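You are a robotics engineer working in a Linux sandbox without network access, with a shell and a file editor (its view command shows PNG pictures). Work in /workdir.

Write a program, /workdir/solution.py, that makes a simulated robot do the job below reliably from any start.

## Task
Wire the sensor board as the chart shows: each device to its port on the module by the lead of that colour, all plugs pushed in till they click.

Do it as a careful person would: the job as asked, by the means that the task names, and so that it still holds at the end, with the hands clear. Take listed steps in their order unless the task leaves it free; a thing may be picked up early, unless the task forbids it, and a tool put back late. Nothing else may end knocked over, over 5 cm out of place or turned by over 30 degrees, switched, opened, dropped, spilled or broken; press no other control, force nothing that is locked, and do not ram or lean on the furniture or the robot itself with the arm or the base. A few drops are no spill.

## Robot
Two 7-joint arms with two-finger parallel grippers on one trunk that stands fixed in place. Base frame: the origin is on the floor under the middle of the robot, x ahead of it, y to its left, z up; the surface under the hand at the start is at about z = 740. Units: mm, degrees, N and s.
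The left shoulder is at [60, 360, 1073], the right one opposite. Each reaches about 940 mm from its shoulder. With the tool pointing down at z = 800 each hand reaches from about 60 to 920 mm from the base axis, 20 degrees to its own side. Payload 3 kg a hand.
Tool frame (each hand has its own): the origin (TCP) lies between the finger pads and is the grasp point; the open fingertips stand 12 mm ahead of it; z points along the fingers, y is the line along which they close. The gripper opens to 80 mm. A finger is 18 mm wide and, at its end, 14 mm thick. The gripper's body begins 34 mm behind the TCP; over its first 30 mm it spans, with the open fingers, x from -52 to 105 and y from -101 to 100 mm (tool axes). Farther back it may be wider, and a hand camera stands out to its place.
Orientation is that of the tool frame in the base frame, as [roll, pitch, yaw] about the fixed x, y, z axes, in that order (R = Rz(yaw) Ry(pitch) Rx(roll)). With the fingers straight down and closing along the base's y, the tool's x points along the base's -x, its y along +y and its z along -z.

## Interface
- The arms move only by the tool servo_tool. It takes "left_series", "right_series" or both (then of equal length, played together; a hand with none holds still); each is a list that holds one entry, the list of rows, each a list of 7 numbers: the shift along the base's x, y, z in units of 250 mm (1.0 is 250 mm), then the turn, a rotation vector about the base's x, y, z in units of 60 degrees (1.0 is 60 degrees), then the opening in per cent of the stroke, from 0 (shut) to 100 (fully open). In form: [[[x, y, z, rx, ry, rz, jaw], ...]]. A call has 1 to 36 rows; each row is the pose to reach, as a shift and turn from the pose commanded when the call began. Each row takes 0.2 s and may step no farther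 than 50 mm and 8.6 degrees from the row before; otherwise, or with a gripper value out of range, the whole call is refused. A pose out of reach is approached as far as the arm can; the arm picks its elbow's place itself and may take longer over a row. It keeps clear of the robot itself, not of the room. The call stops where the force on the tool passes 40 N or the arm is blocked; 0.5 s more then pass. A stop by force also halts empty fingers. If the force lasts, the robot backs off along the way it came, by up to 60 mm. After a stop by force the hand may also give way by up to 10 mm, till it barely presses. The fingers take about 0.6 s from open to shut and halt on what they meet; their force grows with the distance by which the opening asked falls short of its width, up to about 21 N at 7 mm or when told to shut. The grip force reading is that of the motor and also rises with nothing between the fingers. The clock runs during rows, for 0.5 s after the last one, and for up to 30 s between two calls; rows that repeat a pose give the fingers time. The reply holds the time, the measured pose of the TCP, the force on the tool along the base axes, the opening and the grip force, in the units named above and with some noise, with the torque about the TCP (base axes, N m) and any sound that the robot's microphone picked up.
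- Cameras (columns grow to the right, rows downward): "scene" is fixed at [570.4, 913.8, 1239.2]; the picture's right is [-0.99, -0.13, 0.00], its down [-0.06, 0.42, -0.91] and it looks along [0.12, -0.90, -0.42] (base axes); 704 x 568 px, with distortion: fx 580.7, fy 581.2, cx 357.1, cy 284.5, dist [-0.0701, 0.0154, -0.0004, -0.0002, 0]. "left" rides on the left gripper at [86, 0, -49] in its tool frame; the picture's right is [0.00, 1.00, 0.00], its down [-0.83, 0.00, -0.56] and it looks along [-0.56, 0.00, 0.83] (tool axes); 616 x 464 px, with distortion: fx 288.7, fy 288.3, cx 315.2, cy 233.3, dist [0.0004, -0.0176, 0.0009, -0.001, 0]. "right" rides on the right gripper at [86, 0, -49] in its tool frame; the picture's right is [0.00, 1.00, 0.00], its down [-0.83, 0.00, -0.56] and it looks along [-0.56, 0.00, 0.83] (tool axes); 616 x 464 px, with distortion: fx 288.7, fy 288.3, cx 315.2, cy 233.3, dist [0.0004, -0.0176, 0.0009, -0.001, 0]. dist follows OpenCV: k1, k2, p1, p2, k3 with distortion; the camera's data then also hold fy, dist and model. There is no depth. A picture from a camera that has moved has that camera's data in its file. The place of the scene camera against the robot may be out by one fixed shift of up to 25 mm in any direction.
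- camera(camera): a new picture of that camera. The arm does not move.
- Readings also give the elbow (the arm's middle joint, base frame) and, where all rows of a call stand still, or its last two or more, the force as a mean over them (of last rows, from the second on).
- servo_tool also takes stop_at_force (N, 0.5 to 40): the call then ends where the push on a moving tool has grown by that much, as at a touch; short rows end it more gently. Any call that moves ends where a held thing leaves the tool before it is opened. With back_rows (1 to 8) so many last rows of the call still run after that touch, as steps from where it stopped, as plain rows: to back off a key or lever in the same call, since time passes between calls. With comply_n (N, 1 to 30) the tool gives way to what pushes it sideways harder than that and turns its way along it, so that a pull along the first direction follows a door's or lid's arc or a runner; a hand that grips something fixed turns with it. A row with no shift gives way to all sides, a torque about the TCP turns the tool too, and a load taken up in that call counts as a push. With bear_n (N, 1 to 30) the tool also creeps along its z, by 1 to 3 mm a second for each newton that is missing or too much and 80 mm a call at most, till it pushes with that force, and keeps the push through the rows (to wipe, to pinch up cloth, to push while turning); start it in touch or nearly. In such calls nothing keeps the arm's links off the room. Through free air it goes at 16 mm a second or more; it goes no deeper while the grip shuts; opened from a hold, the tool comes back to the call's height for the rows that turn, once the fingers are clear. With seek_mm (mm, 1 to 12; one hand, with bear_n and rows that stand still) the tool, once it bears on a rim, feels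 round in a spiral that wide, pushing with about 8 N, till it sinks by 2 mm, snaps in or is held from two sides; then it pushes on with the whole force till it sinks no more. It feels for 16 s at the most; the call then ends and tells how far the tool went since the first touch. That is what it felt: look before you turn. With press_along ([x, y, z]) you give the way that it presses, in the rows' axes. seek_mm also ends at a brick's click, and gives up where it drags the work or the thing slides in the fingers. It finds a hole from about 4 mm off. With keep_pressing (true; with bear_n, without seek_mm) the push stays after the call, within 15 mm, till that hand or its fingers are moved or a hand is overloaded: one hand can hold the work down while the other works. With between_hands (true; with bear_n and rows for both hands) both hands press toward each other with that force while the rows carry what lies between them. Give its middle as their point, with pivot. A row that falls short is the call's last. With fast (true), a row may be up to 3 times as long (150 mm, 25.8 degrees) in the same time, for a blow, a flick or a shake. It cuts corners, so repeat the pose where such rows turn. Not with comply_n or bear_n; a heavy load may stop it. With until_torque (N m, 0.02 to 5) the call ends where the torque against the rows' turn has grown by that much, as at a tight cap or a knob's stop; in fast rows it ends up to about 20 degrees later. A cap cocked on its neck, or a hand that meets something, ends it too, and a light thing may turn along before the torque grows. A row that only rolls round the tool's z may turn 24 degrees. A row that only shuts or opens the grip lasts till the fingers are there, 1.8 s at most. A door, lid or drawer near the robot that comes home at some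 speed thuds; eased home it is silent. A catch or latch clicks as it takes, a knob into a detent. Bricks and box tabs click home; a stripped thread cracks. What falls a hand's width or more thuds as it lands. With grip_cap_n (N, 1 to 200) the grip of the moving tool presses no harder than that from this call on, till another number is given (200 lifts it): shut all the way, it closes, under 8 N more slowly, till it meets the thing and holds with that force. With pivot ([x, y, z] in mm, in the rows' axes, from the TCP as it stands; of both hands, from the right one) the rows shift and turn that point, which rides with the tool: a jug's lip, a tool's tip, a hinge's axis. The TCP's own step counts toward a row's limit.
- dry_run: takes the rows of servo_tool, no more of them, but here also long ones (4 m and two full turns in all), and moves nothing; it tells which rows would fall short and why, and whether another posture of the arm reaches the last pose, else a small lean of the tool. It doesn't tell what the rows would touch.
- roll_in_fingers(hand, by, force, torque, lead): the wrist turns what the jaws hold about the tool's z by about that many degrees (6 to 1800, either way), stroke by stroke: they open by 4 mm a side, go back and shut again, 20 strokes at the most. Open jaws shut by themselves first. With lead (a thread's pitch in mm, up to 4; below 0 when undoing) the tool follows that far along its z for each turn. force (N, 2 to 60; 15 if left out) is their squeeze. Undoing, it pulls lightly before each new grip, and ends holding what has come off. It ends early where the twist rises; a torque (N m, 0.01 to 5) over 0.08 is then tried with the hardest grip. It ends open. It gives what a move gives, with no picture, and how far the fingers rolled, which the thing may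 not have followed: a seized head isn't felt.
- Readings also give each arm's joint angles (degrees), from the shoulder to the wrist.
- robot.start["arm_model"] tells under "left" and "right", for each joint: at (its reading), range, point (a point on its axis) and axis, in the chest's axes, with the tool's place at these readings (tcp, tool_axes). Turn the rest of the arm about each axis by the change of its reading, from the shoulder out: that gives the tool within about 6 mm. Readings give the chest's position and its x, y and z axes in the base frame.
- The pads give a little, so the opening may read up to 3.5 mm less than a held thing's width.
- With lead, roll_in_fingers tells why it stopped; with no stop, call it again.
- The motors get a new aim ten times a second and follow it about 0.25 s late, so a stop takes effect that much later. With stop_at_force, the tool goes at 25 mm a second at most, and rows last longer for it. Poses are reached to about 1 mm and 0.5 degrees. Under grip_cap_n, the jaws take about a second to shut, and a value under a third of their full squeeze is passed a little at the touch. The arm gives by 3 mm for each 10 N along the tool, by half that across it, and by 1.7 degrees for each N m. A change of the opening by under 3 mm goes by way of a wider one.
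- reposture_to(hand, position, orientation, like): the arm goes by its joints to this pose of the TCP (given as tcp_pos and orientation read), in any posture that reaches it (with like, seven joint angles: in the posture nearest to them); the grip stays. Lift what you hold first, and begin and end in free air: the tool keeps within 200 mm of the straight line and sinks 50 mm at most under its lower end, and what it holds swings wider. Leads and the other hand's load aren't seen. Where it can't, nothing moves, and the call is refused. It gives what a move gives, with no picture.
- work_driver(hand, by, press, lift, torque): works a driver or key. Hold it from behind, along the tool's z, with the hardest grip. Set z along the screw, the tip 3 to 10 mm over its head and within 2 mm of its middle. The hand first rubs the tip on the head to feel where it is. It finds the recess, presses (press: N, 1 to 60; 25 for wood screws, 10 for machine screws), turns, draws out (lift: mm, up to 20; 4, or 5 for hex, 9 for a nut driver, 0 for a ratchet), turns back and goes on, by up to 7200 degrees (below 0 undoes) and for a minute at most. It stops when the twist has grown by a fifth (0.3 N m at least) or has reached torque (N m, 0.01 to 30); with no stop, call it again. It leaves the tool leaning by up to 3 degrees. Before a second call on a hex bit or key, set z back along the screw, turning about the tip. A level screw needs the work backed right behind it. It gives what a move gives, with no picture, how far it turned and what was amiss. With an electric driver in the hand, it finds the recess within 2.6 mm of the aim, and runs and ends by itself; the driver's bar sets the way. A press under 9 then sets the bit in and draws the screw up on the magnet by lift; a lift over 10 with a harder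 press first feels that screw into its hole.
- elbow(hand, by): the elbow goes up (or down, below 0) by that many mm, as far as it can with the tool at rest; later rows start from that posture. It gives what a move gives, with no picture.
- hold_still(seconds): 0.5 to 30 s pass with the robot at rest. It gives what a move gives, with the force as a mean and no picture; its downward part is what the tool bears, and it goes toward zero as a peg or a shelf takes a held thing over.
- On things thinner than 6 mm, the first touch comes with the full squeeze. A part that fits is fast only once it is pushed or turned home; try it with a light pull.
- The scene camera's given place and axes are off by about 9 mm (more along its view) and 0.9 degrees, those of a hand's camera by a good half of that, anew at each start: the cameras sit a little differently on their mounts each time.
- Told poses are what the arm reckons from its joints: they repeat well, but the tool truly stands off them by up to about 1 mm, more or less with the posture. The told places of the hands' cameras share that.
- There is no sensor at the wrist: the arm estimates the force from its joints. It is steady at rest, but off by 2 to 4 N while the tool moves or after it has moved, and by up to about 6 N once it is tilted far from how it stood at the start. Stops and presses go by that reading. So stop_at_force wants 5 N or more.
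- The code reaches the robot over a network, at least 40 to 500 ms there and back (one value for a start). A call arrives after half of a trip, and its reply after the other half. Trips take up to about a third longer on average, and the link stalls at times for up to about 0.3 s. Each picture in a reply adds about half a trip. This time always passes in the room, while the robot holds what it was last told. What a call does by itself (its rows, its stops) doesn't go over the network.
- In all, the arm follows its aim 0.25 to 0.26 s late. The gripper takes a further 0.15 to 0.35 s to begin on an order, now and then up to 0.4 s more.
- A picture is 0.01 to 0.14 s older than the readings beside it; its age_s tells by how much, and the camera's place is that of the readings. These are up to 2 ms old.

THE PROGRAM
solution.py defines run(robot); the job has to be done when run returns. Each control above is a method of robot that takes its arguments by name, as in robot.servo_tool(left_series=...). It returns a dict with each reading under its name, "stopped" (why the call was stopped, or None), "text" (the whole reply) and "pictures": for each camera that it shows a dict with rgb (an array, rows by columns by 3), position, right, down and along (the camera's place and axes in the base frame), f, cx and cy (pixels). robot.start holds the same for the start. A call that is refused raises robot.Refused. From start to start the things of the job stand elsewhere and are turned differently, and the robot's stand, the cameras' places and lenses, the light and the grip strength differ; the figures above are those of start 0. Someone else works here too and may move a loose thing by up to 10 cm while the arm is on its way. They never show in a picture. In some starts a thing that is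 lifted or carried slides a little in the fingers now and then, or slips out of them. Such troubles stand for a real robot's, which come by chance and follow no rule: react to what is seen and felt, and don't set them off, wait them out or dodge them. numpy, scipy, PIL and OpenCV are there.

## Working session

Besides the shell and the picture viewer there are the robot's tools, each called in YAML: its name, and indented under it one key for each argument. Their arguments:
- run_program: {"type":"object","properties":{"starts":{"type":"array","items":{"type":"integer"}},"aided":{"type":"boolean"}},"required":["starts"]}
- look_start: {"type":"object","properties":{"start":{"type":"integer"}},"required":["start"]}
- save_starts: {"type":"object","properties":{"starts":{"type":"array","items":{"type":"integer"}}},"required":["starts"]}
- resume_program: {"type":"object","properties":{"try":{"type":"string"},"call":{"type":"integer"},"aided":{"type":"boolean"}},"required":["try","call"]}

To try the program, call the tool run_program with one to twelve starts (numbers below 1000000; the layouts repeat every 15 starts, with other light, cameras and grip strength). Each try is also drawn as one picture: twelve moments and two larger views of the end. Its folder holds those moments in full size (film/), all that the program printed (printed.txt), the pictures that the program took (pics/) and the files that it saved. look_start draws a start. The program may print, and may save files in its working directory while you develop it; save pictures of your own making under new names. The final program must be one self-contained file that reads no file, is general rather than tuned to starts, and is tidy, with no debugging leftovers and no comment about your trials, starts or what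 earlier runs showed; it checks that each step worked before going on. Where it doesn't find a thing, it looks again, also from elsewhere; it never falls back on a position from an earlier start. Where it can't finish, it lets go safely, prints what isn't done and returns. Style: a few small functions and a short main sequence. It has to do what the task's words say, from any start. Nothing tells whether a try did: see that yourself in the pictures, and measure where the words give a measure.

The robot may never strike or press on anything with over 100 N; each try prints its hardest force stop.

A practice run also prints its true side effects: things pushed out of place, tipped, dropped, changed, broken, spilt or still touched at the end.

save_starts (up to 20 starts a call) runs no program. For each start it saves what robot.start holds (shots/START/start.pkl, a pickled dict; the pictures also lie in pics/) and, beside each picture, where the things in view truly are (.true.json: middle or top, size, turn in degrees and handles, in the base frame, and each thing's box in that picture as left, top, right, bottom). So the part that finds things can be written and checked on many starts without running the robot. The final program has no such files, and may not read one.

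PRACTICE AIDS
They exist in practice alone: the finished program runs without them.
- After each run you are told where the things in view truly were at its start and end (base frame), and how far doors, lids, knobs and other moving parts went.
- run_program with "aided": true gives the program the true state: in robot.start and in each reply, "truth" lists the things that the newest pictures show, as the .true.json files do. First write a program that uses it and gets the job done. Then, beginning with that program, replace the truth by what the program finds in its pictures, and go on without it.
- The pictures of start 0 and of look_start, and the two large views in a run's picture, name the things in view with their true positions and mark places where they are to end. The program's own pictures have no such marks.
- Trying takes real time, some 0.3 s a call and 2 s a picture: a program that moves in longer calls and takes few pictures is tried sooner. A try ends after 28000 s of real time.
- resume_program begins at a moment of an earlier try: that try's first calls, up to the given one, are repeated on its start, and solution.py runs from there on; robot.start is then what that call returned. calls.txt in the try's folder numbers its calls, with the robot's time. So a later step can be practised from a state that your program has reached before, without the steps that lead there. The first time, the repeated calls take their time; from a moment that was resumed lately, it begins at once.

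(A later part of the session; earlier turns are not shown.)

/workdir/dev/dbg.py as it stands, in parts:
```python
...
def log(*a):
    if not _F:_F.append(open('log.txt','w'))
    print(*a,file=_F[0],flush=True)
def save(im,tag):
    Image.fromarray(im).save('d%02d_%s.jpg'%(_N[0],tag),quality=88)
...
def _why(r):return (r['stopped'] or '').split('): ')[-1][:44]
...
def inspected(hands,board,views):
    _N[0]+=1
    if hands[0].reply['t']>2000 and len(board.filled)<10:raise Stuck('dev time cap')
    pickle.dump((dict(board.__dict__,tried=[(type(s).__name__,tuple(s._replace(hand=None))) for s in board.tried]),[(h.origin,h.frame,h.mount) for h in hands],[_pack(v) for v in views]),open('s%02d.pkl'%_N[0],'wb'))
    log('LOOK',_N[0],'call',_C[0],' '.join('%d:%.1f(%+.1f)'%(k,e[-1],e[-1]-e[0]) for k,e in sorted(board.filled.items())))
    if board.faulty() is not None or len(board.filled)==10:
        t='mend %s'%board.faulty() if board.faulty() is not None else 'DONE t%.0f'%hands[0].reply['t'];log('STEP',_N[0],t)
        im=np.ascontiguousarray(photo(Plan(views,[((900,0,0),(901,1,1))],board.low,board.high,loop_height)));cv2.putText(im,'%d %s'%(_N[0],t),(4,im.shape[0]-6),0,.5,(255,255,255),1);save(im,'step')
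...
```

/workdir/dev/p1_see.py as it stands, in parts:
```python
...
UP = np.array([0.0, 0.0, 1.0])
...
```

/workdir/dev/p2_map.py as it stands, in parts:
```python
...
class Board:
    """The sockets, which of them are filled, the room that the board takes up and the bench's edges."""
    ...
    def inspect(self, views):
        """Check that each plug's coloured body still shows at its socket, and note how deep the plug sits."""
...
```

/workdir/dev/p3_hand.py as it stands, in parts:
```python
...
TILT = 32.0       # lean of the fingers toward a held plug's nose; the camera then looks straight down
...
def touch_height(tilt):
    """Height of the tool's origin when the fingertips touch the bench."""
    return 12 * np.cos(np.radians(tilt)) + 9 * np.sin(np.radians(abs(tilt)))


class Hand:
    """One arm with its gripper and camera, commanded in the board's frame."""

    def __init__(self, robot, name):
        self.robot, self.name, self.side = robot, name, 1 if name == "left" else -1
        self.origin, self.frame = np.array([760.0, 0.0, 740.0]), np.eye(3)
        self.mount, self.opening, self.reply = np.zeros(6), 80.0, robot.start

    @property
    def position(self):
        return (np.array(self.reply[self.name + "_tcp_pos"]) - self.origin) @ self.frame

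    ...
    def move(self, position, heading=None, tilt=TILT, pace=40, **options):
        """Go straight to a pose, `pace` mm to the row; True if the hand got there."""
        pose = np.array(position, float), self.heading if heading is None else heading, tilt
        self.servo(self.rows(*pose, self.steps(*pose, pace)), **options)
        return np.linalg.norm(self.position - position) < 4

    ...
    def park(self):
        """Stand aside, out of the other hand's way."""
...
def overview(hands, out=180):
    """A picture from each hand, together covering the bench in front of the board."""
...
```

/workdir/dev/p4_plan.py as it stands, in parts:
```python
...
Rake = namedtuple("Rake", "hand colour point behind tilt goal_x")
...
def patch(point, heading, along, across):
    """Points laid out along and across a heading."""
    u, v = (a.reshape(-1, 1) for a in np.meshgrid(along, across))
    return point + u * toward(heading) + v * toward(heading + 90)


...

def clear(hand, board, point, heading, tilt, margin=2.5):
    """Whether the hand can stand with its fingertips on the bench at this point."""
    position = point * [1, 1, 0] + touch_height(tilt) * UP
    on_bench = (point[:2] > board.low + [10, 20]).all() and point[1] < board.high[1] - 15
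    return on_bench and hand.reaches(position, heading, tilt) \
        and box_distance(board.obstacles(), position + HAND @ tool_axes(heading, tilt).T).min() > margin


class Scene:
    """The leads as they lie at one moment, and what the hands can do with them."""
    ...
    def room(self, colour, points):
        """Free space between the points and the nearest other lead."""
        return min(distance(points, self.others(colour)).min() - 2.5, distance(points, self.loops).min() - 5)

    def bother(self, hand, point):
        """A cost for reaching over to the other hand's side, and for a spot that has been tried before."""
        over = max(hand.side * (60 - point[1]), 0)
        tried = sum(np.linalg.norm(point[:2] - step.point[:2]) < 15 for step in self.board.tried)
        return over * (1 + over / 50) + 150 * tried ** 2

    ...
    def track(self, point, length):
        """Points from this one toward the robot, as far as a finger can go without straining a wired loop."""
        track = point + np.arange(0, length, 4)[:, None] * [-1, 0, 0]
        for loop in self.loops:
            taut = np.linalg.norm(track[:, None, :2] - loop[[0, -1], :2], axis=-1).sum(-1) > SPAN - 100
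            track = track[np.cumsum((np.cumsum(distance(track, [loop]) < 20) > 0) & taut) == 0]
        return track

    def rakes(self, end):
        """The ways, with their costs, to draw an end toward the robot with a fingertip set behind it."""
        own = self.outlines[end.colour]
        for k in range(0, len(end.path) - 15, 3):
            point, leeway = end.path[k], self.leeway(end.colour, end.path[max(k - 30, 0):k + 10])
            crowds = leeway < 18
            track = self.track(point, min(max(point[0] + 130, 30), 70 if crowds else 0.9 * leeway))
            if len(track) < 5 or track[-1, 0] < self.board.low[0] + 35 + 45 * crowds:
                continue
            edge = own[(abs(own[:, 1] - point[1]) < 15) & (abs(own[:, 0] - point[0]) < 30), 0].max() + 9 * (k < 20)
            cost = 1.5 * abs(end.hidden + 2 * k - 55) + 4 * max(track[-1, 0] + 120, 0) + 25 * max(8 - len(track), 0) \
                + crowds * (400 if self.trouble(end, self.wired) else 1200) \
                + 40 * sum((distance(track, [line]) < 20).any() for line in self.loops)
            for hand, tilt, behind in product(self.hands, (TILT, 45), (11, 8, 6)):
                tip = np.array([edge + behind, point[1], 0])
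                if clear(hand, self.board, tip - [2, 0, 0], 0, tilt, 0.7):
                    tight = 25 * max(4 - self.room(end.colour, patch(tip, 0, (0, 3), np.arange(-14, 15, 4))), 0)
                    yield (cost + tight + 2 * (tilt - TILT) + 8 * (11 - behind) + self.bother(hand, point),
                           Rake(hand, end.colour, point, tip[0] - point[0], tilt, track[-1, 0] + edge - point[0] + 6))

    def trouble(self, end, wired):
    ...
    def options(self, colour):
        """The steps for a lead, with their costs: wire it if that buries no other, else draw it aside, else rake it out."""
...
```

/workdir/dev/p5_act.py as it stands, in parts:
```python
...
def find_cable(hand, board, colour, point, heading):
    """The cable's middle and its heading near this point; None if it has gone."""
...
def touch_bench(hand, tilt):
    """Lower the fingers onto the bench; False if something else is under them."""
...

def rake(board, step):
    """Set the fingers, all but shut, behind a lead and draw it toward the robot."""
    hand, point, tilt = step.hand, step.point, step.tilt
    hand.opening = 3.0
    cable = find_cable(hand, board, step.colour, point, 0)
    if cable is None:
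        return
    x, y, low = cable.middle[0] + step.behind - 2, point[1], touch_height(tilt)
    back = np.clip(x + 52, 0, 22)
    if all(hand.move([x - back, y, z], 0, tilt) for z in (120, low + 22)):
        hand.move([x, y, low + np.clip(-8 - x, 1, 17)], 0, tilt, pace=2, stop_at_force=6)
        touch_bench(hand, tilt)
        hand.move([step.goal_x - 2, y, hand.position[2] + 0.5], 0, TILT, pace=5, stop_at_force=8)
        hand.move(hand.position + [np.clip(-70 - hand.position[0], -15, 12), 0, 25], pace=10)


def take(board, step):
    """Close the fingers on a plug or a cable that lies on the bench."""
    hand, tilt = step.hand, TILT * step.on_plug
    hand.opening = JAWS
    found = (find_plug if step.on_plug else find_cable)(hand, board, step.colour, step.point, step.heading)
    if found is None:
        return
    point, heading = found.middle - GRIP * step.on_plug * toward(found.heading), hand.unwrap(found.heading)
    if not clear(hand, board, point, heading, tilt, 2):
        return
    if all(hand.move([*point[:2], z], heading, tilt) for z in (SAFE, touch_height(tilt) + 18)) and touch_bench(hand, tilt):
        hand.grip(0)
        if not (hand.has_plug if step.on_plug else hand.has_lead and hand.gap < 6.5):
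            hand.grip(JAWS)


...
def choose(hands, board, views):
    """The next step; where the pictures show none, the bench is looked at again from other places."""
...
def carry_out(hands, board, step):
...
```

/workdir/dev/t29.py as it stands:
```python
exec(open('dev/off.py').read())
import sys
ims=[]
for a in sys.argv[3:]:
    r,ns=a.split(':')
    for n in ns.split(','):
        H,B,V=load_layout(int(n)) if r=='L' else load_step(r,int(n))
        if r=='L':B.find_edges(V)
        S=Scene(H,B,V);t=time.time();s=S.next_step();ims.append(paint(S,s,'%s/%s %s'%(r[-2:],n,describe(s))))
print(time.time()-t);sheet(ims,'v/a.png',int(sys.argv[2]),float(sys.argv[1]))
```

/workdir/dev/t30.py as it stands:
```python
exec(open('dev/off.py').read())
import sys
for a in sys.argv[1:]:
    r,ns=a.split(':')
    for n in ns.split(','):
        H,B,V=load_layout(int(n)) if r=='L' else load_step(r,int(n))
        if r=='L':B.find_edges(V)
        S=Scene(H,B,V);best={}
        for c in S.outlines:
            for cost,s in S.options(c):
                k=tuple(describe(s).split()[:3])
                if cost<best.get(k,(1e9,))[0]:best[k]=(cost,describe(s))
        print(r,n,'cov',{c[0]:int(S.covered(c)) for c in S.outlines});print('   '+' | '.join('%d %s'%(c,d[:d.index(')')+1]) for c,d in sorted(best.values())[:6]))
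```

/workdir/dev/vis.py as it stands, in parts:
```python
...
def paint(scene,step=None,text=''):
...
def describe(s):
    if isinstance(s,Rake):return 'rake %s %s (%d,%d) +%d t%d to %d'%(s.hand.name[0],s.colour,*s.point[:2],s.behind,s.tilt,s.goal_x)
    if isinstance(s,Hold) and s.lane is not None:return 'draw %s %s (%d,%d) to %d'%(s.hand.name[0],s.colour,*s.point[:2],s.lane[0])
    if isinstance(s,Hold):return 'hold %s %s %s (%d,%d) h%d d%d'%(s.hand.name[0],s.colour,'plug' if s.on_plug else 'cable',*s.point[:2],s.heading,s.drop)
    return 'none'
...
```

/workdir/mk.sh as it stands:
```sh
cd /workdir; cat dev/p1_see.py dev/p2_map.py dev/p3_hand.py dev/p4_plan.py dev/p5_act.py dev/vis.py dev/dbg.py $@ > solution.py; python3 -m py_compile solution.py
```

```bash
cd /workdir && python3 - <<'E'
import glob,re,numpy as np
for f in sorted(glob.glob('runs/02[568]_*/log.txt')+glob.glob('runs/030_*/log.txt')):
    L=open(f).read().split('\n')
    for i,l in enumerate(L):
        m=re.search(r'STEP.*rake (\w) (\w+) \((-?\d+),(-?\d+)\) \+(\d+) t(\d+)',l)
        if m and (m[6]=='45' or int(m[3])>-25):
            out=[]
            for l2 in L[i+1:i+14]:
                if l2.startswith('LOOK'):break
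                m2=re.match(r'\s+\d+ (\w) \[([^\]]+)\].* E([\d.]+) F \[([^\]]+)\]',l2)
                if m2 and m2[1]==m[1]:
                    p=[float(x) for x in m2[2].split()]
                    if p[2]<40:out.append('%.0f/%.1f%s'%(p[0],p[2],'!' if 'force' in l2 else ''))
            print(f[6:17],m[1],m[2][:3],m[3],m[4],'+'+m[5],'t'+m[6],' '.join(out))
E
```

```text
25_start60/ l pur -29 269 +23 t45 -31/36.0 -10/15.7 -10/14.9! -10/14.9 -112/16.4
25_start61/ r yel -23 -182 +12 t45 -35/36.1 -14/20.5 -14/14.8! -14/14.8 -102/16.2
25_start64/ l yel -22 196 +13 t45 -31/35.3 -11/17.2 -11/14.3! -11/14.3 -80/15.2
25_start64/ l yel -65 238 +19 t45 -51/37.5 -50/32.0 -49/14.2! -49/14.2 -81/15.4
25_start64/ l yel -81 285 +26 t45 -58/37.1 -60/31.9 -59/14.1! -59/14.2 -90/16.5
25_start65/ l pur -55 294 +14 t45 -52/37.7 -44/31.0 -44/14.9! -44/14.9 -92/16.3
25_start65/ r pur -18 -60 +9 t45 -33/37.4 -12/18.4 -12/15.2! -12/15.2 -55/16.3
25_start65/ l pur -69 222 +11 t45 -59/36.4 -58/31.8 -59/15.5! -59/15.6 -86/16.3
25_start66/ r yel -51 -100 +9 t45 -52/36.8 -42/32.2 -42/15.5! -42/15.7 -120/16.4
25_start66/ r bla -53 -81 +11 t45 -52/36.2 -42/31.9 -42/15.5! -42/15.7 -61/16.0
25_start66/ r bla -56 -122 +15 t45 -53/36.9 -41/32.0 -42/15.6! -42/15.8 -76/17.1
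25_start66/ r bla -56 -185 +16 t45 -52/37.5 -40/31.7 -41/15.4! -40/15.6 -90/16.6
25_start67/ l bla -11 156 +8 t45 -29/36.3 -14/24.1! -14/20.7! -14/20.5! -76/20.3
25_start67/ r bla -14 -105 +11 t45 -25/37.6 -5/16.2! -6/16.1! -6/16.1 -122/17.5
25_start68/ l yel -6 338 +9 t45 -22/36.3 1/16.4 1/14.8! 1/14.8 -97/16.1
25_start70/ r bla -13 -107 +16 t45 -21/36.8 1/15.9 1/15.7! 1/15.7 -80/16.9
25_start70/ r bla -15 -259 +19 t45 -20/37.2 1/15.9 1/15.8! 1/15.8 -95/16.6
25_start71/ r yel -46 -198 +7 t45 -52/37.0 -41/30.9 -41/15.7! -41/15.7 -73/16.9
25_start71/ r yel -81 -245 +25 t45 -58/36.0 -60/32.3 -60/15.8! -59/16.9 -79/17.4
25_start73/ r pur -16 -86 +11 t45 -30/36.7 -15/22.5! -14/18.0! -14/18.0! -61/17.3
25_start73/ l bla -16 110 +8 t45 -33/37.0 -12/19.3! -12/18.9! -12/18.7! -78/18.4
25_start73/ r bla -14 -180 +15 t45 -23/36.7 0/16.4 -0/14.9! -0/15.0 -62/16.4
25_start73/ r bla -55 -209 +15 t45 -52/36.8 -42/31.2 -42/14.9! -42/14.9 -63/15.8
25_start73/ r bla -35 -255 +37 t45 -21/36.7 1/15.2 1/15.0! 1/14.8 -49/16.0
25_start73/ l yel -61 261 +19 t45 -52/37.3 -42/31.1 -42/14.5! -42/14.6 -112/16.1
25_start73/ l yel -69 329 +27 t45 -52/36.2 -42/32.4 -43/14.5! -43/14.8 -108/15.6
26_start75/ r pur -6 -111 +9 t45 -21/36.6 -0/15.3 -0/14.3! -0/14.3 -122/15.6
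26_start75/ l yel -20 196 +14 t45 -28/37.5 -6/15.4 -6/14.4! -6/15.6 -101/15.8
26_start75/ l yel -23 343 +19 t45 -28/36.1 -5/15.8 -6/14.3! -6/14.4 -115/15.6
26_start77/ r bla -20 -105 +12 t45 -31/36.6 -10/16.3 -10/16.3! -9/16.4 -124/17.6
26_start78/ r bla -27 -257 +25 t45 -26/37.8 -4/15.7 -4/15.3! -4/15.3 -106/16.0
26_start79/ l yel -24 194 +12 t45 -34/36.6 -13/19.2 -13/15.1! -13/15.1 -82/16.0
26_start81/ r yel -36 -182 +26 t45 -36/36.7 -13/20.1 -12/15.5! -12/15.6 -109/16.6
26_start83/ l yel -6 335 +9 t45 -22/37.0 -2/15.0! -2/15.0! -2/15.0 -106/16.5
26_start84/ r yel -6 -185 +8 t45 -22/37.2 -4/20.3! -4/20.3! -4/20.1! -106/20.2
26_start84/ l yel -12 193 +12 t45 -24/36.1 -4/16.2! -4/16.2! -4/16.2 -96/17.3
26_start84/ r yel -26 -108 +12 t45 -36/36.7 -14/20.8 -14/15.9! -14/15.8 -105/17.4
26_start85/ r bla -14 -107 +16 t45 -20/36.9 0/16.1 -0/14.0! -0/14.0 -84/15.3
26_start85/ r bla -16 -266 +19 t45 -22/37.4 0/15.0 1/14.0! 1/14.2 -96/15.6
26_start86/ l pur -70 386 +13 t45 -59/36.9 -58/31.4 -58/15.5! -58/15.5 -120/16.1
26_start87/ r bla -59 -174 +14 t45 -52/37.1 -45/31.8 -46/14.9! -46/15.6 -66/16.4
26_start88/ l bla -19 103 +10 t45 -33/35.7 -11/17.8 -12/15.1! -11/15.6 -81/16.5
28_start100 r bla -16 -108 +15 t45 -22/35.9 0/16.5 -0/16.1! 0/16.1 -84/17.3
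28_start100 r bla -17 -257 +19 t45 -21/36.3 -3/20.5! -3/20.2! -3/20.1! -101/20.4
28_start101 l pur -69 386 +13 t45 -58/37.3 -59/31.1 -59/15.3! -59/15.3 -123/16.4
28_start102 r bla -60 -172 +14 t45 -52/38.0 -45/31.4 -46/15.3! -46/15.3 -68/16.9
28_start103 l bla -18 100 +9 t45 -33/36.4 -11/18.3 -10/15.0! -11/15.0 -80/16.4
28_start103 r bla -21 -108 +17 t45 -27/37.7 -4/15.6 -4/14.9! -4/14.9 -78/16.1
28_start104 l yel -68 370 +12 t45 -58/36.6 -59/32.3 -58/16.0! -58/17.0 -103/17.4
28_start116 r yel -57 -200 +13 t45 -51/36.2 -46/32.3 -45/14.7! -46/14.7 -87/15.9
28_start116 r yel -69 7 +15 t45 -54/37.5 -55/31.0 -55/15.0! -55/15.0 -120/15.3
28_start91/ r yel -23 -181 +11 t45 -37/35.4 -14/22.3 -15/16.1! -14/16.5 -108/17.3
28_start93/ r bla -27 -260 +25 t45 -28/37.4 -5/15.6 -5/14.7! -4/14.7 -37/16.7!
28_start93/ l bla -38 192 +24 t45 -40/36.3 -18/24.6 -18/15.5! -17/16.1 -109/16.0
28_start96/ r yel -29 -182 +27 t45 -25/36.8 -5/16.5 -5/16.5! -5/16.5 -45/17.4!
28_start97/ l bla -11 149 +7 t45 -28/37.2 -15/24.1! -15/19.6! -15/19.6! -38/19.6
28_start97/ r bla -70 -44 +21 t45 -52/37.3 -51/31.5 -51/15.5! -50/16.3 -82/16.6
28_start97/ r bla -69 -168 +19 t45 -53/37.3 -51/31.9 -52/15.4! -51/15.5 -86/16.0
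28_start97/ r bla -84 -244 +30 t45 -58/37.6 -58/31.6 -58/15.4! -58/16.3 -80/16.1!
28_start98/ l yel -6 339 +8 t45 -24/36.9 -4/19.4! -5/19.3! -5/19.3! -122/19.2
30_start120 r pur -5 -110 +9 t45 -21/36.4 1/16.1 1/15.3! 1/15.3 -105/16.8
30_start120 l yel -72 221 +22 t45 -52/37.4 -52/31.7 -52/15.3! -52/15.4 -113/16.3
30_start120 l yel -75 344 +24 t45 -52/37.0 -53/31.6 -53/15.5! -53/15.5 -110/16.8
30_start121 r yel -23 -180 +11 t45 -38/36.7 -15/23.0 -16/16.1! -16/16.1 -107/16.1
30_start122 r bla -19 -100 +11 t45 -31/37.2 -9/15.9 -9/15.4! -9/15.4 -115/16.5
30_start122 l yel -24 336 +13 t45 -36/37.3 -13/20.3 -13/16.0! -13/16.5 -123/17.1
30_start123 r bla -27 -254 +25 t45 -27/36.8 -4/15.6 -4/13.8! -4/13.8 -101/15.5 -89/39.9
30_start123 l bla -75 197 +25 t45 -54/37.2 -54/31.9 -54/14.6! -54/14.7 -109/16.0
30_start125 r pur -16 -39 +8 t45 -30/36.0 -12/19.2! -12/19.3! -12/19.4 -50/20.0
30_start126 r bla -18 -184 +11 t45 -30/36.8 -8/15.9 -8/13.4! -8/14.3 -115/14.9 -102/39.6
30_start127 l bla -12 157 +9 t45 -28/36.8 -21/31.3! -22/18.9! -21/19.2 -40/19.8
30_start129 r yel -5 -180 +8 t45 -24/36.2 -2/16.7 -2/14.7! -2/14.7 -101/16.0
30_start131 l pur -71 389 +13 t45 -59/36.7 -60/31.8 -60/14.4! -60/14.3 -121/15.4
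30_start131 r yel -54 -197 +13 t45 -52/36.9 -44/31.7 -45/14.8! -45/14.9 -80/15.7
30_start132 r bla -56 -236 +13 t45 -52/36.9 -44/30.9 -44/15.4! -44/16.3 -118/16.4
30_start134 l yel -69 374 +12 t45 -58/36.7 -59/31.6 -59/15.9! -59/15.8 -108/16.7
```

```bash
cd /workdir && head -30 dev/x1.py dev/x2.py dev/x4.py dev/x5.py; sed -n 130,140p runs/030_start127/calls.txt | cut -c1-150
```

```text
==> dev/x1.py <==

def run(robot):
    L,R=hands=[Hand(robot,'left'),Hand(robot,'right')]
    for h in hands:h.origin=np.array([765.,0,740])
    overview(hands)
    def rep(h,like,tag):
        try:
            t=h.reply['t']
            h.reply=robot.reposture_to(hand=h.name,position=h.reply[h.name+'_tcp_pos'],orientation=h.reply[h.name+'_orientation'],like=like)
            print(tag,np.round(h.position),np.round(h.joints),'dt %.1f'%(h.reply['t']-t))
        except robot.Refused as e:print(tag,np.round(h.position),np.round(h.joints),'REFUSED',str(e)[:300])
    for y in (375,340,300,260):
        for hi in (0,1):
            overview(hands)
            R.park()
            if hi:
                L.move([-180,400,165],90);L.move([-135,270,600],90);rep(L,[-115,-26,114,62,-9,107,-92],'flip')
                move_both([L,R],[([-160,248,435],90,32),([-160,-8,170],-90,-30)])
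                move_both([L,R],[([-160,226,190],10,32),([-160,-107,190],-10,32)])
            else:
                L.park();L.move([-170,-80,220],150,-20);L.move([-110,-80,220],70,-20);L.move([-137,-152,180],90,-58);rep(L,[-114,-48,139,92,106,63,-117],'flip')
                move_both([L,R],[([-160,48,170],90,-30),([-160,-208,435],-90,32)])
                move_both([L,R],[([-160,147,190],10,32),([-160,-186,190],-10,32)])
            print('level',np.round(L.joints))
            move_both([L,R],[([-170,y,170],0,32),([-170,y-280,170],-10,32)])
            print(' before',np.round(L.joints))
            rep(L,REACHING,' y%d hi%d'%(y,hi))

==> dev/x2.py <==
def wire(*a):raise Stuck('staging done')

==> dev/x4.py <==

def aim(hand,target,heading,tilt,distance):
    axes=tool_axes(heading,tilt)
    hand.move(target-axes@(np.array([86,0,-49])+distance*np.array([-0.56,0,0.83])),heading,tilt)
def run(robot):
    hands=[Hand(robot,"left"),Hand(robot,"right")]
    board=survey(hands);board.find_edges(overview(hands))
    scene=Scene(hands,board,overview(hands))
    rng=np.random.default_rng(int(robot.start['left_tcp_pos'][0]*10))
    ends=[e for es in scene.leads.values() for e in es if scene.ready(e)]
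    end=ends[rng.integers(len(ends))];holder=end.hand;catcher=hands[1-hands.index(holder)];s=holder.side
    save(paint(scene,None,end.colour+holder.name),'step')
    catcher.park()
    if not pick(board,end):print('nopick');return
    holder.move(holder.position+100*UP,90*s,pace=15)
    top=np.array([-150,20+s*260,600.])
    holder.move(top-200*UP,90*s,pace=15)
    holder.move(top,90*s,pace=8)
    shots=[]
    def snap(tag,h):
        v=h.look();shots.append((tag,h.reply['t'],_pack(v)))
    guess=top+[0,-s*50,-430]
    catcher.grip(80)
    aim(catcher,guess,-90*s,-13,260)
    for k in range(8):
        snap('a',catcher);catcher.reply=robot.hold_still(seconds=0.5 if k%2==0 else 2)
    snap('top',holder);robot.camera(camera='scene')
    aim(catcher,guess,-90*s+30,-13,220);snap('b',catcher)
    aim(catcher,guess,-90*s-30,-13,220);snap('c',catcher)
    aim(catcher,guess,-90*s,-58,220);snap('d',catcher)

==> dev/x5.py <==

def aim(hand,target,heading,tilt,distance):
    axes=tool_axes(heading,tilt)
    hand.move(target-axes@(np.array([86,0,-49])+distance*np.array([-0.56,0,0.83])),heading,tilt)
def run(robot):
    hands=[Hand(robot,"left"),Hand(robot,"right")]
    board=survey(hands);board.find_edges(overview(hands))
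    scene=Scene(hands,board,overview(hands))
    rng=np.random.default_rng(int(robot.start['left_tcp_pos'][0]*10))
    ends=[e for es in scene.leads.values() for e in es if scene.ready(e)]
    end=ends[rng.integers(len(ends))];holder=end.hand;catcher=hands[1-hands.index(holder)];s=holder.side
    save(paint(scene,None,end.colour+holder.name),'step')
    catcher.park()
    if not pick(board,end):print('nopick');return
    holder.move(holder.position+100*UP,90*s,pace=15)
    top=np.array([-150,20+s*260,600.])
    guess=top+[0,-s*68,-427]
    shots=[]
    def snap(tag):
        r=robot.camera(camera=catcher.name);v=View(r['pictures'][catcher.name],catcher.origin,catcher.frame,catcher.mount)
        P=guess+np.arange(70,-70,-1.)[:,None,None]*UP+np.arange(-45,45,1.)[None,:,None]*np.array([1,0,0])
        shots.append((tag,0,np.nan_to_num(v.sample(P)).astype(np.uint8)))
    catcher.grip(80)
    holder.move(top-200*UP,90*s,pace=15)
    holder.move(top,90*s,pace=8);log('T0',holder.reply['t'])
    aim(catcher,guess,-90*s,-13,300)
    for k in range(7):
        for j in range(4):snap('a')
        robot.hold_still(seconds=3)
    aim(catcher,guess,-90*s,-13,420)
130 240.2 s servo_tool
131 241.6 s servo_tool
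132 242.8 s servo_tool
133 244.3 s servo_tool
134 246.4 s servo_tool
135 246.6 s camera
136 246.8 s camera
137 251.2 s servo_tool
138 254.8 s servo_tool
139 254.9 s camera
140 255.9 s servo_tool
```

```bash
cd /workdir && cat > dev/mkresume.py <<'E'
# prints code that restores the state of a step of an earlier try (development only)
import pickle,sys,numpy as np
b,hs,_=pickle.load(open('runs/%s/s%02d.pkl'%(sys.argv[1],int(sys.argv[2])),'rb'))
print('def restore(robot):')
print('    from numpy import array')
print('    hands=[Hand(robot,"left"),Hand(robot,"right")]')
print('    for h,(o,f,m) in zip(hands,%r):h.origin,h.frame,h.mount=array(o),array(f),array(m)'%[[np.array(a).tolist() for a in h] for h in hs])
print('    board=Board(array(%r),%r)'%(b['sockets'].tolist(),tuple(b['colours'])))
print('    board.low,board.high=array(%r),array(%r)'%(b['low'].tolist(),b['high'].tolist()))
print('    board.filled=%r'%{k:[float(x) for x in v] for k,v in b['filled'].items()})
print('    for h in hands:h.opening=min(h.gap,80)')
print('    return hands,board')
E
python3 dev/mkresume.py 030_start127 7 > v/r.py && cat > dev/x6.py <<'E'
def run(robot):
    hands,board=restore(robot)
    L,R=hands;L.park();hand=R;hand.opening=3.0
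    hand.move([-55,-200,165],0)
    for tilt in (45,50,53,56,59,62,65):
        low=touch_height(tilt)
        ok=hand.move([-55,-200,low+25],0,tilt,pace=20);t0=np.array(hand.reply['right_ft_torque'])
        hand.move([-55,-200,low-4],0,tilt,pace=1.5,stop_at_force=6)
        print(tilt,ok,'over low %.1f'%(hand.position[2]-low),'tilt %.1f'%hand.tilt,np.round(hand.joints),hand.reply['right_force'],np.array(hand.reply['right_ft_torque'])-t0,_why(hand.reply))
        if tilt in(50,56,62):robot.camera(camera='scene')
        if hand.position[2]-low>15:break
    hand.move([-70,-200,100])
E
sh mk.sh v/r.py dev/x6.py
```

```text
(no output)
```

resume_program:
  try: "030_start127"
  call: 134

```text
start 127: the program ran to its end; ended at 286 s after 20 calls; force stops 0; side effects: none; picture: runs/031_start127/film.png
truly, at the start (base frame, mm): yellow lead middle [714.0, 158.0, 743.0]; yellow plug middle [681.0, 388.0, 747.0], turned 163.0 degrees; yellow plug middle [746.0, -72.0, 747.0], turned 176.0 degrees; green lead middle [573.0, 137.0, 743.0]; green plug middle [594.0, 368.0, 747.0], turned 162.0 degrees; green plug middle [550.0, -95.0, 747.0], turned 160.0 degrees; purple lead middle [639.0, 134.0, 743.0]; purple plug middle [633.0, 367.0, 747.0], turned 157.0 degrees; purple plug middle [643.0, -98.0, 747.0], turned 169.0 degrees; orange lead middle [599.0, -62.0, 743.0]; orange plug middle [609.0, 171.0, 747.0], turned 153.0 degrees; orange plug middle [587.0, -294.0, 747.0], turned 165.0 degrees; black lead middle [763.0, -33.0, 743.0]; black plug middle [750.0, 199.0, 747.0], turned 170.0 degrees; black plug middle [775.0, -265.0, 747.0], turned 169.0 degrees
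truly, at the end (base frame, mm): yellow lead middle [641.0, 246.0, 743.0]; yellow plug middle [590.0, 471.0, 747.0], turned 12.0 degrees; yellow plug middle [717.0, 26.0, 748.0], turned -159.0 degrees; green lead middle [554.0, 239.0, 743.0]; green plug middle [549.0, 472.0, 747.0], turned 165.0 degrees; green plug middle [558.0, 6.0, 748.0], turned 156.0 degrees; purple lead middle [606.0, -89.0, 743.0]; purple plug middle [628.0, 143.0, 748.0], turned 26.0 degrees; purple plug middle [591.0, -321.0, 748.0], turned 150.0 degrees; orange lead middle [578.0, -89.0, 743.0]; orange plug middle [612.0, 142.0, 747.0], turned 14.0 degrees; orange plug middle [551.0, -320.0, 748.0], turned 151.0 degrees; black lead middle [765.0, -30.0, 743.0]; black plug middle [755.0, 202.0, 748.0], turned 46.0 degrees; black plug middle [779.0, -262.0, 748.0], turned 140.0 degrees; thumb nut middle [610.0, -495.0, 753.0], turned -90.0 degrees
45 True over low 0.7 tilt 45.1 [ -30.   59.   44.  107. -137.   35.  -67.] [1.1, 2.7, 1.9] [-0.1  0.1 -0.1] the force on the tool changed by as much as 
50 True over low 0.6 tilt 50.1 [ -30.   60.   44.  108. -146.   38.  -60.] [-0.2, 0.6, 1.2] [0.2 0.  0.1] the force on the tool changed by as much as 
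53 True over low 0.6 tilt 53.0 [ -29.   59.   44.  109. -150.   41.  -56.] [-2.0, 0.8, 2.2] [ 0.1 -0.1 -0.1] the force on the tool changed by as much as 
56 True over low 4.0 tilt 55.8 [ -29.   59.   44.  110. -154.   43.  -52.] [-1.1, 3.5, 1.0] [-0. -0.  0.] the force on the tool changed by as much as 
59 True over low 8.1 tilt 59.2 [ -29.   58.   44.  111. -158.   46.  -48.] [0.7, 3.1, 1.6] [-0.1  0.1  0.1] the force on the tool changed by as much as 
62 True over low 11.5 tilt 61.9 [ -28.   58.   43.  112. -161.   49.  -46.] [0.9, 2.1, 2.1] [0.  0.2 0. ] the force on the tool changed by as much as 
65 True over low 15.7 tilt 65.0 [ -28.   57.   43.  114. -163.   52.  -44.] [-0.1, 0.5, 3.3] [0.1 0.2 0.2] the force on the tool changed by as much as
```

```bash
cd /workdir && python3 - <<'E'
def sub(f,a,b):
    s=open(f).read();assert s.count(a)==1,(f,a,s.count(a));open(f,'w').write(s.replace(a,b))
f='dev/p3_hand.py'
sub(f,'''class Hand:
''','''def toe(tilt):
    """How far ahead of the tool's origin the fingertips touch the bench."""
    return 12 * np.sin(np.radians(tilt)) - 9 * np.cos(np.radians(tilt))


class Hand:
''')
f='dev/p4_plan.py'
sub(f,'''def clear(hand, board, point, heading, tilt, margin=2.5):
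    """Whether the hand can stand with its fingertips on the bench at this point."""
    position = point * [1, 1, 0] + touch_height(tilt) * UP
''','''def clear(hand, board, point, heading, tilt, margin=2.5, lift=0):
    """Whether the hand can stand at this point with its fingertips `lift` over the bench."""
    position = np.r_[point[:2], touch_height(tilt) + lift]
''')
sub(f,"for k in range(0, len(end.path) - 15, 3):","for k in range(0, len(end.path) - 15, 2):")
sub(f,'''            for hand, tilt, behind in product(self.hands, (TILT, 45), (11, 8, 6)):
                tip = np.array([edge + behind, point[1], 0])
                if clear(hand, self.board, tip - [2, 0, 0], 0, tilt, 0.7):
                    tight = 25 * max(4 - self.room(end.colour, patch(tip, 0, (0, 3), np.arange(-14, 15, 4))), 0)
                    yield (cost + tight + 2 * (tilt - TILT) + 8 * (11 - behind) + self.bother(hand, point),
                           Rake(hand, end.colour, point, tip[0] - point[0], tilt, track[-1, 0] + edge - point[0] + 6))
''','''            hand = min(self.hands, key=lambda hand: self.bother(hand, point))
            for tilt, behind in product((TILT, 45, 52), (11, 8, 6, 3)):
                tip = np.array([edge + behind, point[1], 0])
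                if clear(hand, self.board, tip - [toe(tilt), 0, 0], 0, tilt, 0.7, max(6 - behind, 0)):
                    tight = 25 * max(4 - self.room(end.colour, patch(tip, 0, (0, 3), np.arange(-14, 15, 4))), 0)
                    yield (cost + tight + (tilt - TILT) ** 2 / 6 + 2 * (11 - behind) ** 2 + self.bother(hand, point),
                           Rake(hand, end.colour, point, tip[0] - point[0], tilt, track[-1, 0] + edge - point[0] + 6))
''')
f='dev/p5_act.py'
sub(f,'''    x, y, low = cable.middle[0] + step.behind - 2, point[1], touch_height(tilt)
    back = np.clip(x + 52, 0, 22)
    if all(hand.move([x - back, y, z], 0, tilt) for z in (120, low + 22)):
        hand.move([x, y, low + np.clip(-8 - x, 1, 17)], 0, tilt, pace=2, stop_at_force=6)
        touch_bench(hand, tilt)
        hand.move([step.goal_x - 2, y, hand.position[2] + 0.5], 0, TILT, pace=5, stop_at_force=8)
        hand.move(hand.position + [np.clip(-70 - hand.position[0], -15, 12), 0, 25], pace=10)
''','''    x, y, low = cable.middle[0] + step.behind - toe(tilt), point[1], touch_height(tilt)
    back = np.clip(x + 52, 0, 22)
    lift = next((lift for lift in (17, 12, 8, 6, 4) if clear(hand, board, np.array([x, y]), 0, tilt, 1, lift)), 1)
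    if all(hand.move([x - back, y, z], 0, tilt) for z in (120, low + 22)):
        hand.move([x, y, low + lift], 0, tilt, pace=2, stop_at_force=6)
        if hand.position[0] + toe(tilt) > cable.middle[0] - 3:      # short of the lead, it would push it further in
            touch_bench(hand, tilt)
            hand.move([step.goal_x, y, hand.position[2] + 0.5], 0, TILT, pace=5, stop_at_force=8)
        hand.move(hand.position + [np.clip(-70 - hand.position[0], -22, 12), 0, 25], tilt=hand.tilt, pace=10)
''')
E
python3 dev/t30.py 030_start127:6,7,8,11; time python3 dev/t29.py 0.6 3 030_start127:6,7,8,11 030_start120:4,5
```

```text
030_start127 6 cov {'y': 0, 'o': 0, 'g': 0, 'p': 0, 'b': 0}
   1717 rake r black (3,-110) | 1807 rake l black (-12,155) | 3200 hold l green plug (-215,479) | 3200 hold l yellow plug (-175,479) | 3200 hold r green plug (-207,10) | 3200 hold r orange plug (-214,-326)
030_start127 7 cov {'y': 0, 'o': 0, 'g': 0, 'p': 0, 'b': 0}
   1776 rake r black (10,-184) | 3200 hold l green plug (-216,478) | 3200 hold l yellow plug (-175,478) | 3200 hold r green plug (-206,9) | 3203 hold r orange plug (-213,-326) | 3204 hold r purple plug (-173,-327)
030_start127 8 cov {'o': 0, 'g': 0, 'p': 0, 'b': 0}
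   1770 rake r black (3,-109) | 3200 hold l green plug (-216,479) | 3200 hold r green plug (-207,9) | 3201 hold r orange plug (-214,-326) | 3202 hold r purple plug (-173,-327)
030_start127 11 cov {'b': 0}
   
2.3097126483917236
real	0m24.194s
user	0m23.477s
sys	0m0.905s
```

View /workdir/v/a.png

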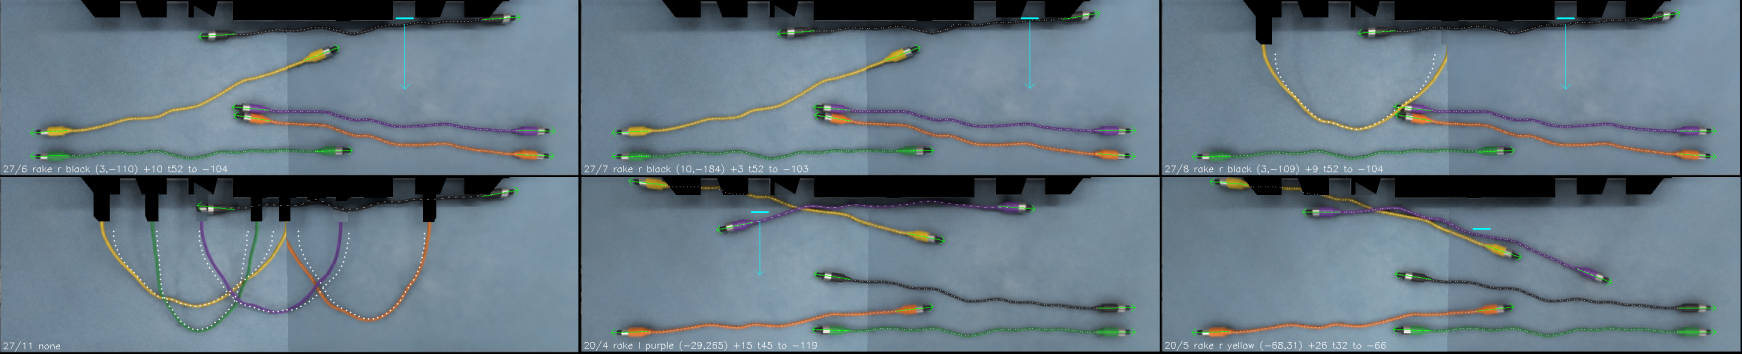

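```bash
cd /workdir && python3 - <<'E'
def sub(f,a,b):
    s=open(f).read();assert s.count(a)==1,(f,a,s.count(a));open(f,'w').write(s.replace(a,b))
f='dev/p5_act.py'
s=open(f).read();a=s.index("def rake(board, step):");b=s.index("def take(board")
s=s[:a]+'''def rake(board, step):
    """Set the fingers, all but shut, behind a lead and draw it toward the robot."""
    hand, point, tilt = step.hand, step.point, step.tilt
    hand.opening = 3.0
    cable = find_cable(hand, board, step.colour, point, 0)
    if cable is None:
        return
    beyond, low = step.behind - toe(tilt), touch_height(tilt)
    lift = next((z for z in (17, 12, 8, 6, 3) if clear(hand, board, point + [beyond, 0, 0], 0, tilt, 0.7, z)), 1)
    x, y = cable.middle[0] + beyond, point[1]
    start = min(x - np.clip(x + 52, 0, 22), -20)
    if all(hand.move([start, y, z], 0, tilt) for z in (120, low + 22)):
        hand.move([x, y, low + lift], 0, tilt, pace=2, stop_at_force=6)
        if hand.position[0] + toe(tilt) > cable.middle[0] - 3:      # short of the lead, it would push it further in
            touch_bench(hand, tilt)
            hand.move([step.goal_x, y, hand.position[2] + 0.5], 0, TILT, pace=5, stop_at_force=8)
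        hand.move(hand.position + [np.clip(-70 - hand.position[0], -22, 12), 0, 25], tilt=hand.tilt, pace=10)


'''+s[b:]
open(f,'w').write(s)
E
cat > dev/x7.py <<'E'
def run(robot):
    hands,board=restore(robot)
    for n in range(4):
        views=overview(hands);board.inspect(views);inspected(hands,board,views)
        step=choose(hands,board,views)
        if not isinstance(step,Rake):break
        carry_out(hands,board,step)
E
sh mk.sh v/r.py dev/x7.py
```

```text
(no output)
```

resume_program:
  try: "030_start127"
  call: 134

```text
start 127: the program ran to its end; ended at 248 s after 3 calls; force stops 0; side effects: none; picture: runs/032_start127/film.png
truly, at the start (base frame, mm): yellow lead middle [714.0, 158.0, 743.0]; yellow plug middle [681.0, 388.0, 747.0], turned 163.0 degrees; yellow plug middle [746.0, -72.0, 747.0], turned 176.0 degrees; green lead middle [573.0, 137.0, 743.0]; green plug middle [594.0, 368.0, 747.0], turned 162.0 degrees; green plug middle [550.0, -95.0, 747.0], turned 160.0 degrees; purple lead middle [639.0, 134.0, 743.0]; purple plug middle [633.0, 367.0, 747.0], turned 157.0 degrees; purple plug middle [643.0, -98.0, 747.0], turned 169.0 degrees; orange lead middle [599.0, -62.0, 743.0]; orange plug middle [609.0, 171.0, 747.0], turned 153.0 degrees; orange plug middle [587.0, -294.0, 747.0], turned 165.0 degrees; black lead middle [763.0, -33.0, 743.0]; black plug middle [750.0, 199.0, 747.0], turned 170.0 degrees; black plug middle [775.0, -265.0, 747.0], turned 169.0 degrees
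truly, at the end (base frame, mm): yellow lead middle [641.0, 246.0, 743.0]; yellow plug middle [590.0, 471.0, 747.0], turned 12.0 degrees; yellow plug middle [717.0, 26.0, 748.0], turned -159.0 degrees; green lead middle [554.0, 239.0, 743.0]; green plug middle [549.0, 472.0, 747.0], turned 165.0 degrees; green plug middle [558.0, 6.0, 748.0], turned 156.0 degrees; purple lead middle [606.0, -89.0, 743.0]; purple plug middle [628.0, 143.0, 748.0], turned 26.0 degrees; purple plug middle [591.0, -321.0, 748.0], turned 150.0 degrees; orange lead middle [578.0, -89.0, 743.0]; orange plug middle [612.0, 142.0, 747.0], turned 14.0 degrees; orange plug middle [551.0, -320.0, 748.0], turned 151.0 degrees; black lead middle [765.0, -30.0, 743.0]; black plug middle [755.0, 202.0, 748.0], turned 46.0 degrees; black plug middle [779.0, -262.0, 748.0], turned 140.0 degrees
```

```bash
cd /workdir && cut -c1-170 runs/032_start127/log.txt
```

```text
  1 both [-214.9  259.6  234.8] h0 E0.4 g3.5 F[-3 -1  1] [-213.9 -100.3  235.3] h0 E1.2 g27.9 F[-1  2 -1]    
LOOK 1 call 3 
STEP 1 call 3 t247 draw r purple (-173,-327) to -140
```

```bash
cd /workdir && cat > dev/x7.py <<'E'
def run(robot):
    hands,board=restore(robot)
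    for n in range(3):
        views=overview(hands);board.inspect(views);inspected(hands,board,views)
        S=Scene(hands,board,views)
        cost,step=min(S.options('black'),key=lambda o:o[0]);board.tried.append(step);log('STEP',n,describe(step));save(paint(S,step,describe(step)),'step')
        if not isinstance(step,Rake):break
        carry_out(hands,board,step)
E
sh mk.sh v/r.py dev/x7.py
```

```text
(no output)
```

resume_program:
  try: "030_start127"
  call: 134

```text
start 127: the program ran to its end; ended at 323 s after 42 calls; force stops 0; side effects: none; picture: runs/033_start127/film.png
truly, at the start (base frame, mm): yellow lead middle [714.0, 158.0, 743.0]; yellow plug middle [681.0, 388.0, 747.0], turned 163.0 degrees; yellow plug middle [746.0, -72.0, 747.0], turned 176.0 degrees; green lead middle [573.0, 137.0, 743.0]; green plug middle [594.0, 368.0, 747.0], turned 162.0 degrees; green plug middle [550.0, -95.0, 747.0], turned 160.0 degrees; purple lead middle [639.0, 134.0, 743.0]; purple plug middle [633.0, 367.0, 747.0], turned 157.0 degrees; purple plug middle [643.0, -98.0, 747.0], turned 169.0 degrees; orange lead middle [599.0, -62.0, 743.0]; orange plug middle [609.0, 171.0, 747.0], turned 153.0 degrees; orange plug middle [587.0, -294.0, 747.0], turned 165.0 degrees; black lead middle [763.0, -33.0, 743.0]; black plug middle [750.0, 199.0, 747.0], turned 170.0 degrees; black plug middle [775.0, -265.0, 747.0], turned 169.0 degrees
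truly, at the end (base frame, mm): yellow lead middle [640.0, 245.0, 743.0]; yellow plug middle [592.0, 473.0, 748.0], turned 62.0 degrees; yellow plug middle [689.0, 18.0, 748.0], turned 168.0 degrees; green lead middle [554.0, 239.0, 743.0]; green plug middle [549.0, 472.0, 747.0], turned 165.0 degrees; green plug middle [558.0, 6.0, 748.0], turned 156.0 degrees; purple lead middle [606.0, -89.0, 743.0]; purple plug middle [628.0, 143.0, 748.0], turned 26.0 degrees; purple plug middle [591.0, -321.0, 748.0], turned 150.0 degrees; orange lead middle [578.0, -89.0, 743.0]; orange plug middle [612.0, 142.0, 747.0], turned 14.0 degrees; orange plug middle [551.0, -320.0, 748.0], turned 151.0 degrees; black lead middle [693.0, -38.0, 743.0]; black plug middle [758.0, 184.0, 748.0], turned 28.0 degrees; black plug middle [659.0, -265.0, 748.0], turned -171.0 degrees; thumb nut middle [610.0, -495.0, 753.0], turned -90.0 degrees
```

```bash
cd /workdir && cut -c1-170 runs/033_start127/log.txt
```

```text
  1 both [-214.9  259.7  234.8] h0 E0.4 g3.5 F[-3 -1  1] [-214.  -100.3  235.3] h0 E1.1 g27.9 F[-1  2  0]    
LOOK 1 call 3 
STEP 0 rake r black (3,-106) +10 t52 to -104
  4 l [-215.5  379.8  235.2] h0 E0.6 F [-1 -3  1] g3.5 q [-110   28   98  148  -82   18 -123]    
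  5 r [ -41.8 -106.5  164.7] h0 E0.5 F [-1  2  0] g3.9 q [ -25   47   53  104  -86   39 -103]    
  7 r [ -20.2 -106.2  120.7] h0 E0.7 F [0 2 1] g3.9 q [ -18   51   44  102 -127   37  -67]    
  8 r [ -19.6 -106.2   35.5] h0 E1.1 F [0 1 2] g3.9 q [ -15   61   41   96 -136   39  -62]    
  9 r [  -1.4 -106.6   33.1] h-0 E12.2 F [-1  2  2] g3.9 q [ -14   63   40   92 -134   38  -65] the force on the tool changed by as much as    
  10 r [  -1.8 -106.2   19.4] h-0 E8.9 F [0 1 4] g2.7 q [ -13   64   39   91 -136   38  -63] the force on the tool changed by as much as    
  11 r [  -1.8 -106.3   19.3] h-0 E8.8 F [0 2 4] g2.9 q [ -13   64   39   91 -136   38  -63] the force on the tool changed by as much as    
  12 r [-104.1 -106.2   19.8] h-0 E0.1 F [0 3 2] g2.9 q [ -18   55   41  108 -109   34  -78]    
  13 r [ -91.7 -106.9   44.7] h-0 E0.8 F [-1  2  0] g2.8 q [ -18   52   42  108 -105   34  -83]    
  14 r [ -92.2 -106.2  163.5] h-0 E1.7 F [0 2 0] g2.8 q [-26  39  52 114 -88  35 -95]    
  15 both [-214.6  261.6  234.9] h0 E1.7 g3.5 F[ 0 -2  0] [-214.2  -99.7  235.9] h0 E1.3 g2.8 F[-1  2 -1]    
LOOK 2 call 17 
STEP 1 rake r black (-52,-183) +22 t32 to -91
  18 l [-214.9  379.   235. ] h0 E1.0 F [-1 -2  0] g3.5 q [-110   28   98  148  -82   18 -122]    
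  19 r [ -97.8 -183.9  164.5] h0 E0.7 F [0 1 1] g2.8 q [-36  35  52 120 -89  28 -98]    
  21 r [ -51.  -183.1  120.4] h0 E0.5 F [0 2 1] g2.8 q [ -30   46   46  109  -93   29 -100]    
  22 r [ -51.8 -183.8   37.3] h0 E0.8 F [1 1 1] g2.8 q [ -26   55   41  104 -105   29  -91]    
  23 r [ -28.8 -183.6   32.1] h0 E0.4 F [0 3 1] g2.8 q [ -24   58   41   99 -103   29  -95]    
  24 r [ -28.6 -183.9   15.9] h0 E4.9 F [-1  2  1] g2.8 q [ -23   60   39   98 -104   28  -94] the force on the tool changed by as much as    
  25 r [ -28.3 -183.7   16.8] h0 E0.4 F [-1  2  0] g2.8 q [ -23   60   39   98 -104   28  -94]    
  26 r [ -91.4 -183.6   17. ] h0 E0.4 F [ 2  1 -1] g2.8 q [ -25   53   39  110 -113   28  -81]    
  27 r [ -79.6 -183.4   41.9] h0 E0.3 F [-1  1  0] g2.8 q [ -26   51   41  110 -108   28  -86]    
  28 r [ -79.9 -183.7  165. ] h0 E0.4 F [-2  2  1] g2.8 q [ -33   36   49  117  -86   27 -101]    
  29 both [-214.9  258.4  234.9] h0 E1.6 g3.5 F[ 1 -1  0] [-214.6 -100.7  234.2] h-1 E1.1 g2.8 F[0 2 0]    
  repost right [-54.  19.  82. 136. -76.  32. -92.] [-215. -101.  235.] 2.8
LOOK 3 call 32 
STEP 2 rake r black (-77,-207) +12 t32 to -106
  33 l [-215.2  381.5  235.3] h-0 E1.6 F [-1 -4  1] g3.5 q [-110   29   98  148  -82   18 -123]    
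  34 r [-122.  -207.8  164.2] h-0 E0.9 F [-2  2  0] g2.8 q [-46  35  60 126 -94  29 -96]    
  36 r [ -63.6 -206.9  120.5] h0 E0.7 F [-2  1  0] g2.8 q [ -38   48   53  113  -97   32 -100]    
  37 r [ -63.8 -207.2   37. ] h0 E0.3 F [0 3 1] g2.8 q [ -33   57   47  108 -111   32  -91]    
  38 r [ -63.6 -207.6   31.8] h-0 E0.3 F [0 1 2] g2.8 q [ -33   58   46  108 -110   32  -91]    
  39 r [ -63.4 -207.5   15.8] h-0 E4.8 F [-1  1  2] g2.8 q [ -32   60   45  106 -112   32  -90] the force on the tool changed by as much as    
  40 r [ -63.7 -207.7   16.7] h-0 E0.4 F [1 1 1] g2.8 q [ -32   59   45  106 -113   31  -89]    
  41 r [-106.6 -207.5   17. ] h-0 E0.3 F [-1  2  1] g2.8 q [ -34   55   45  114 -118   32  -82]    
  42 r [ -94.4 -207.9   41.6] h0 E0.6 F [-2  1  0] g2.8 q [ -35   53   47  114 -112   31  -87]    
```

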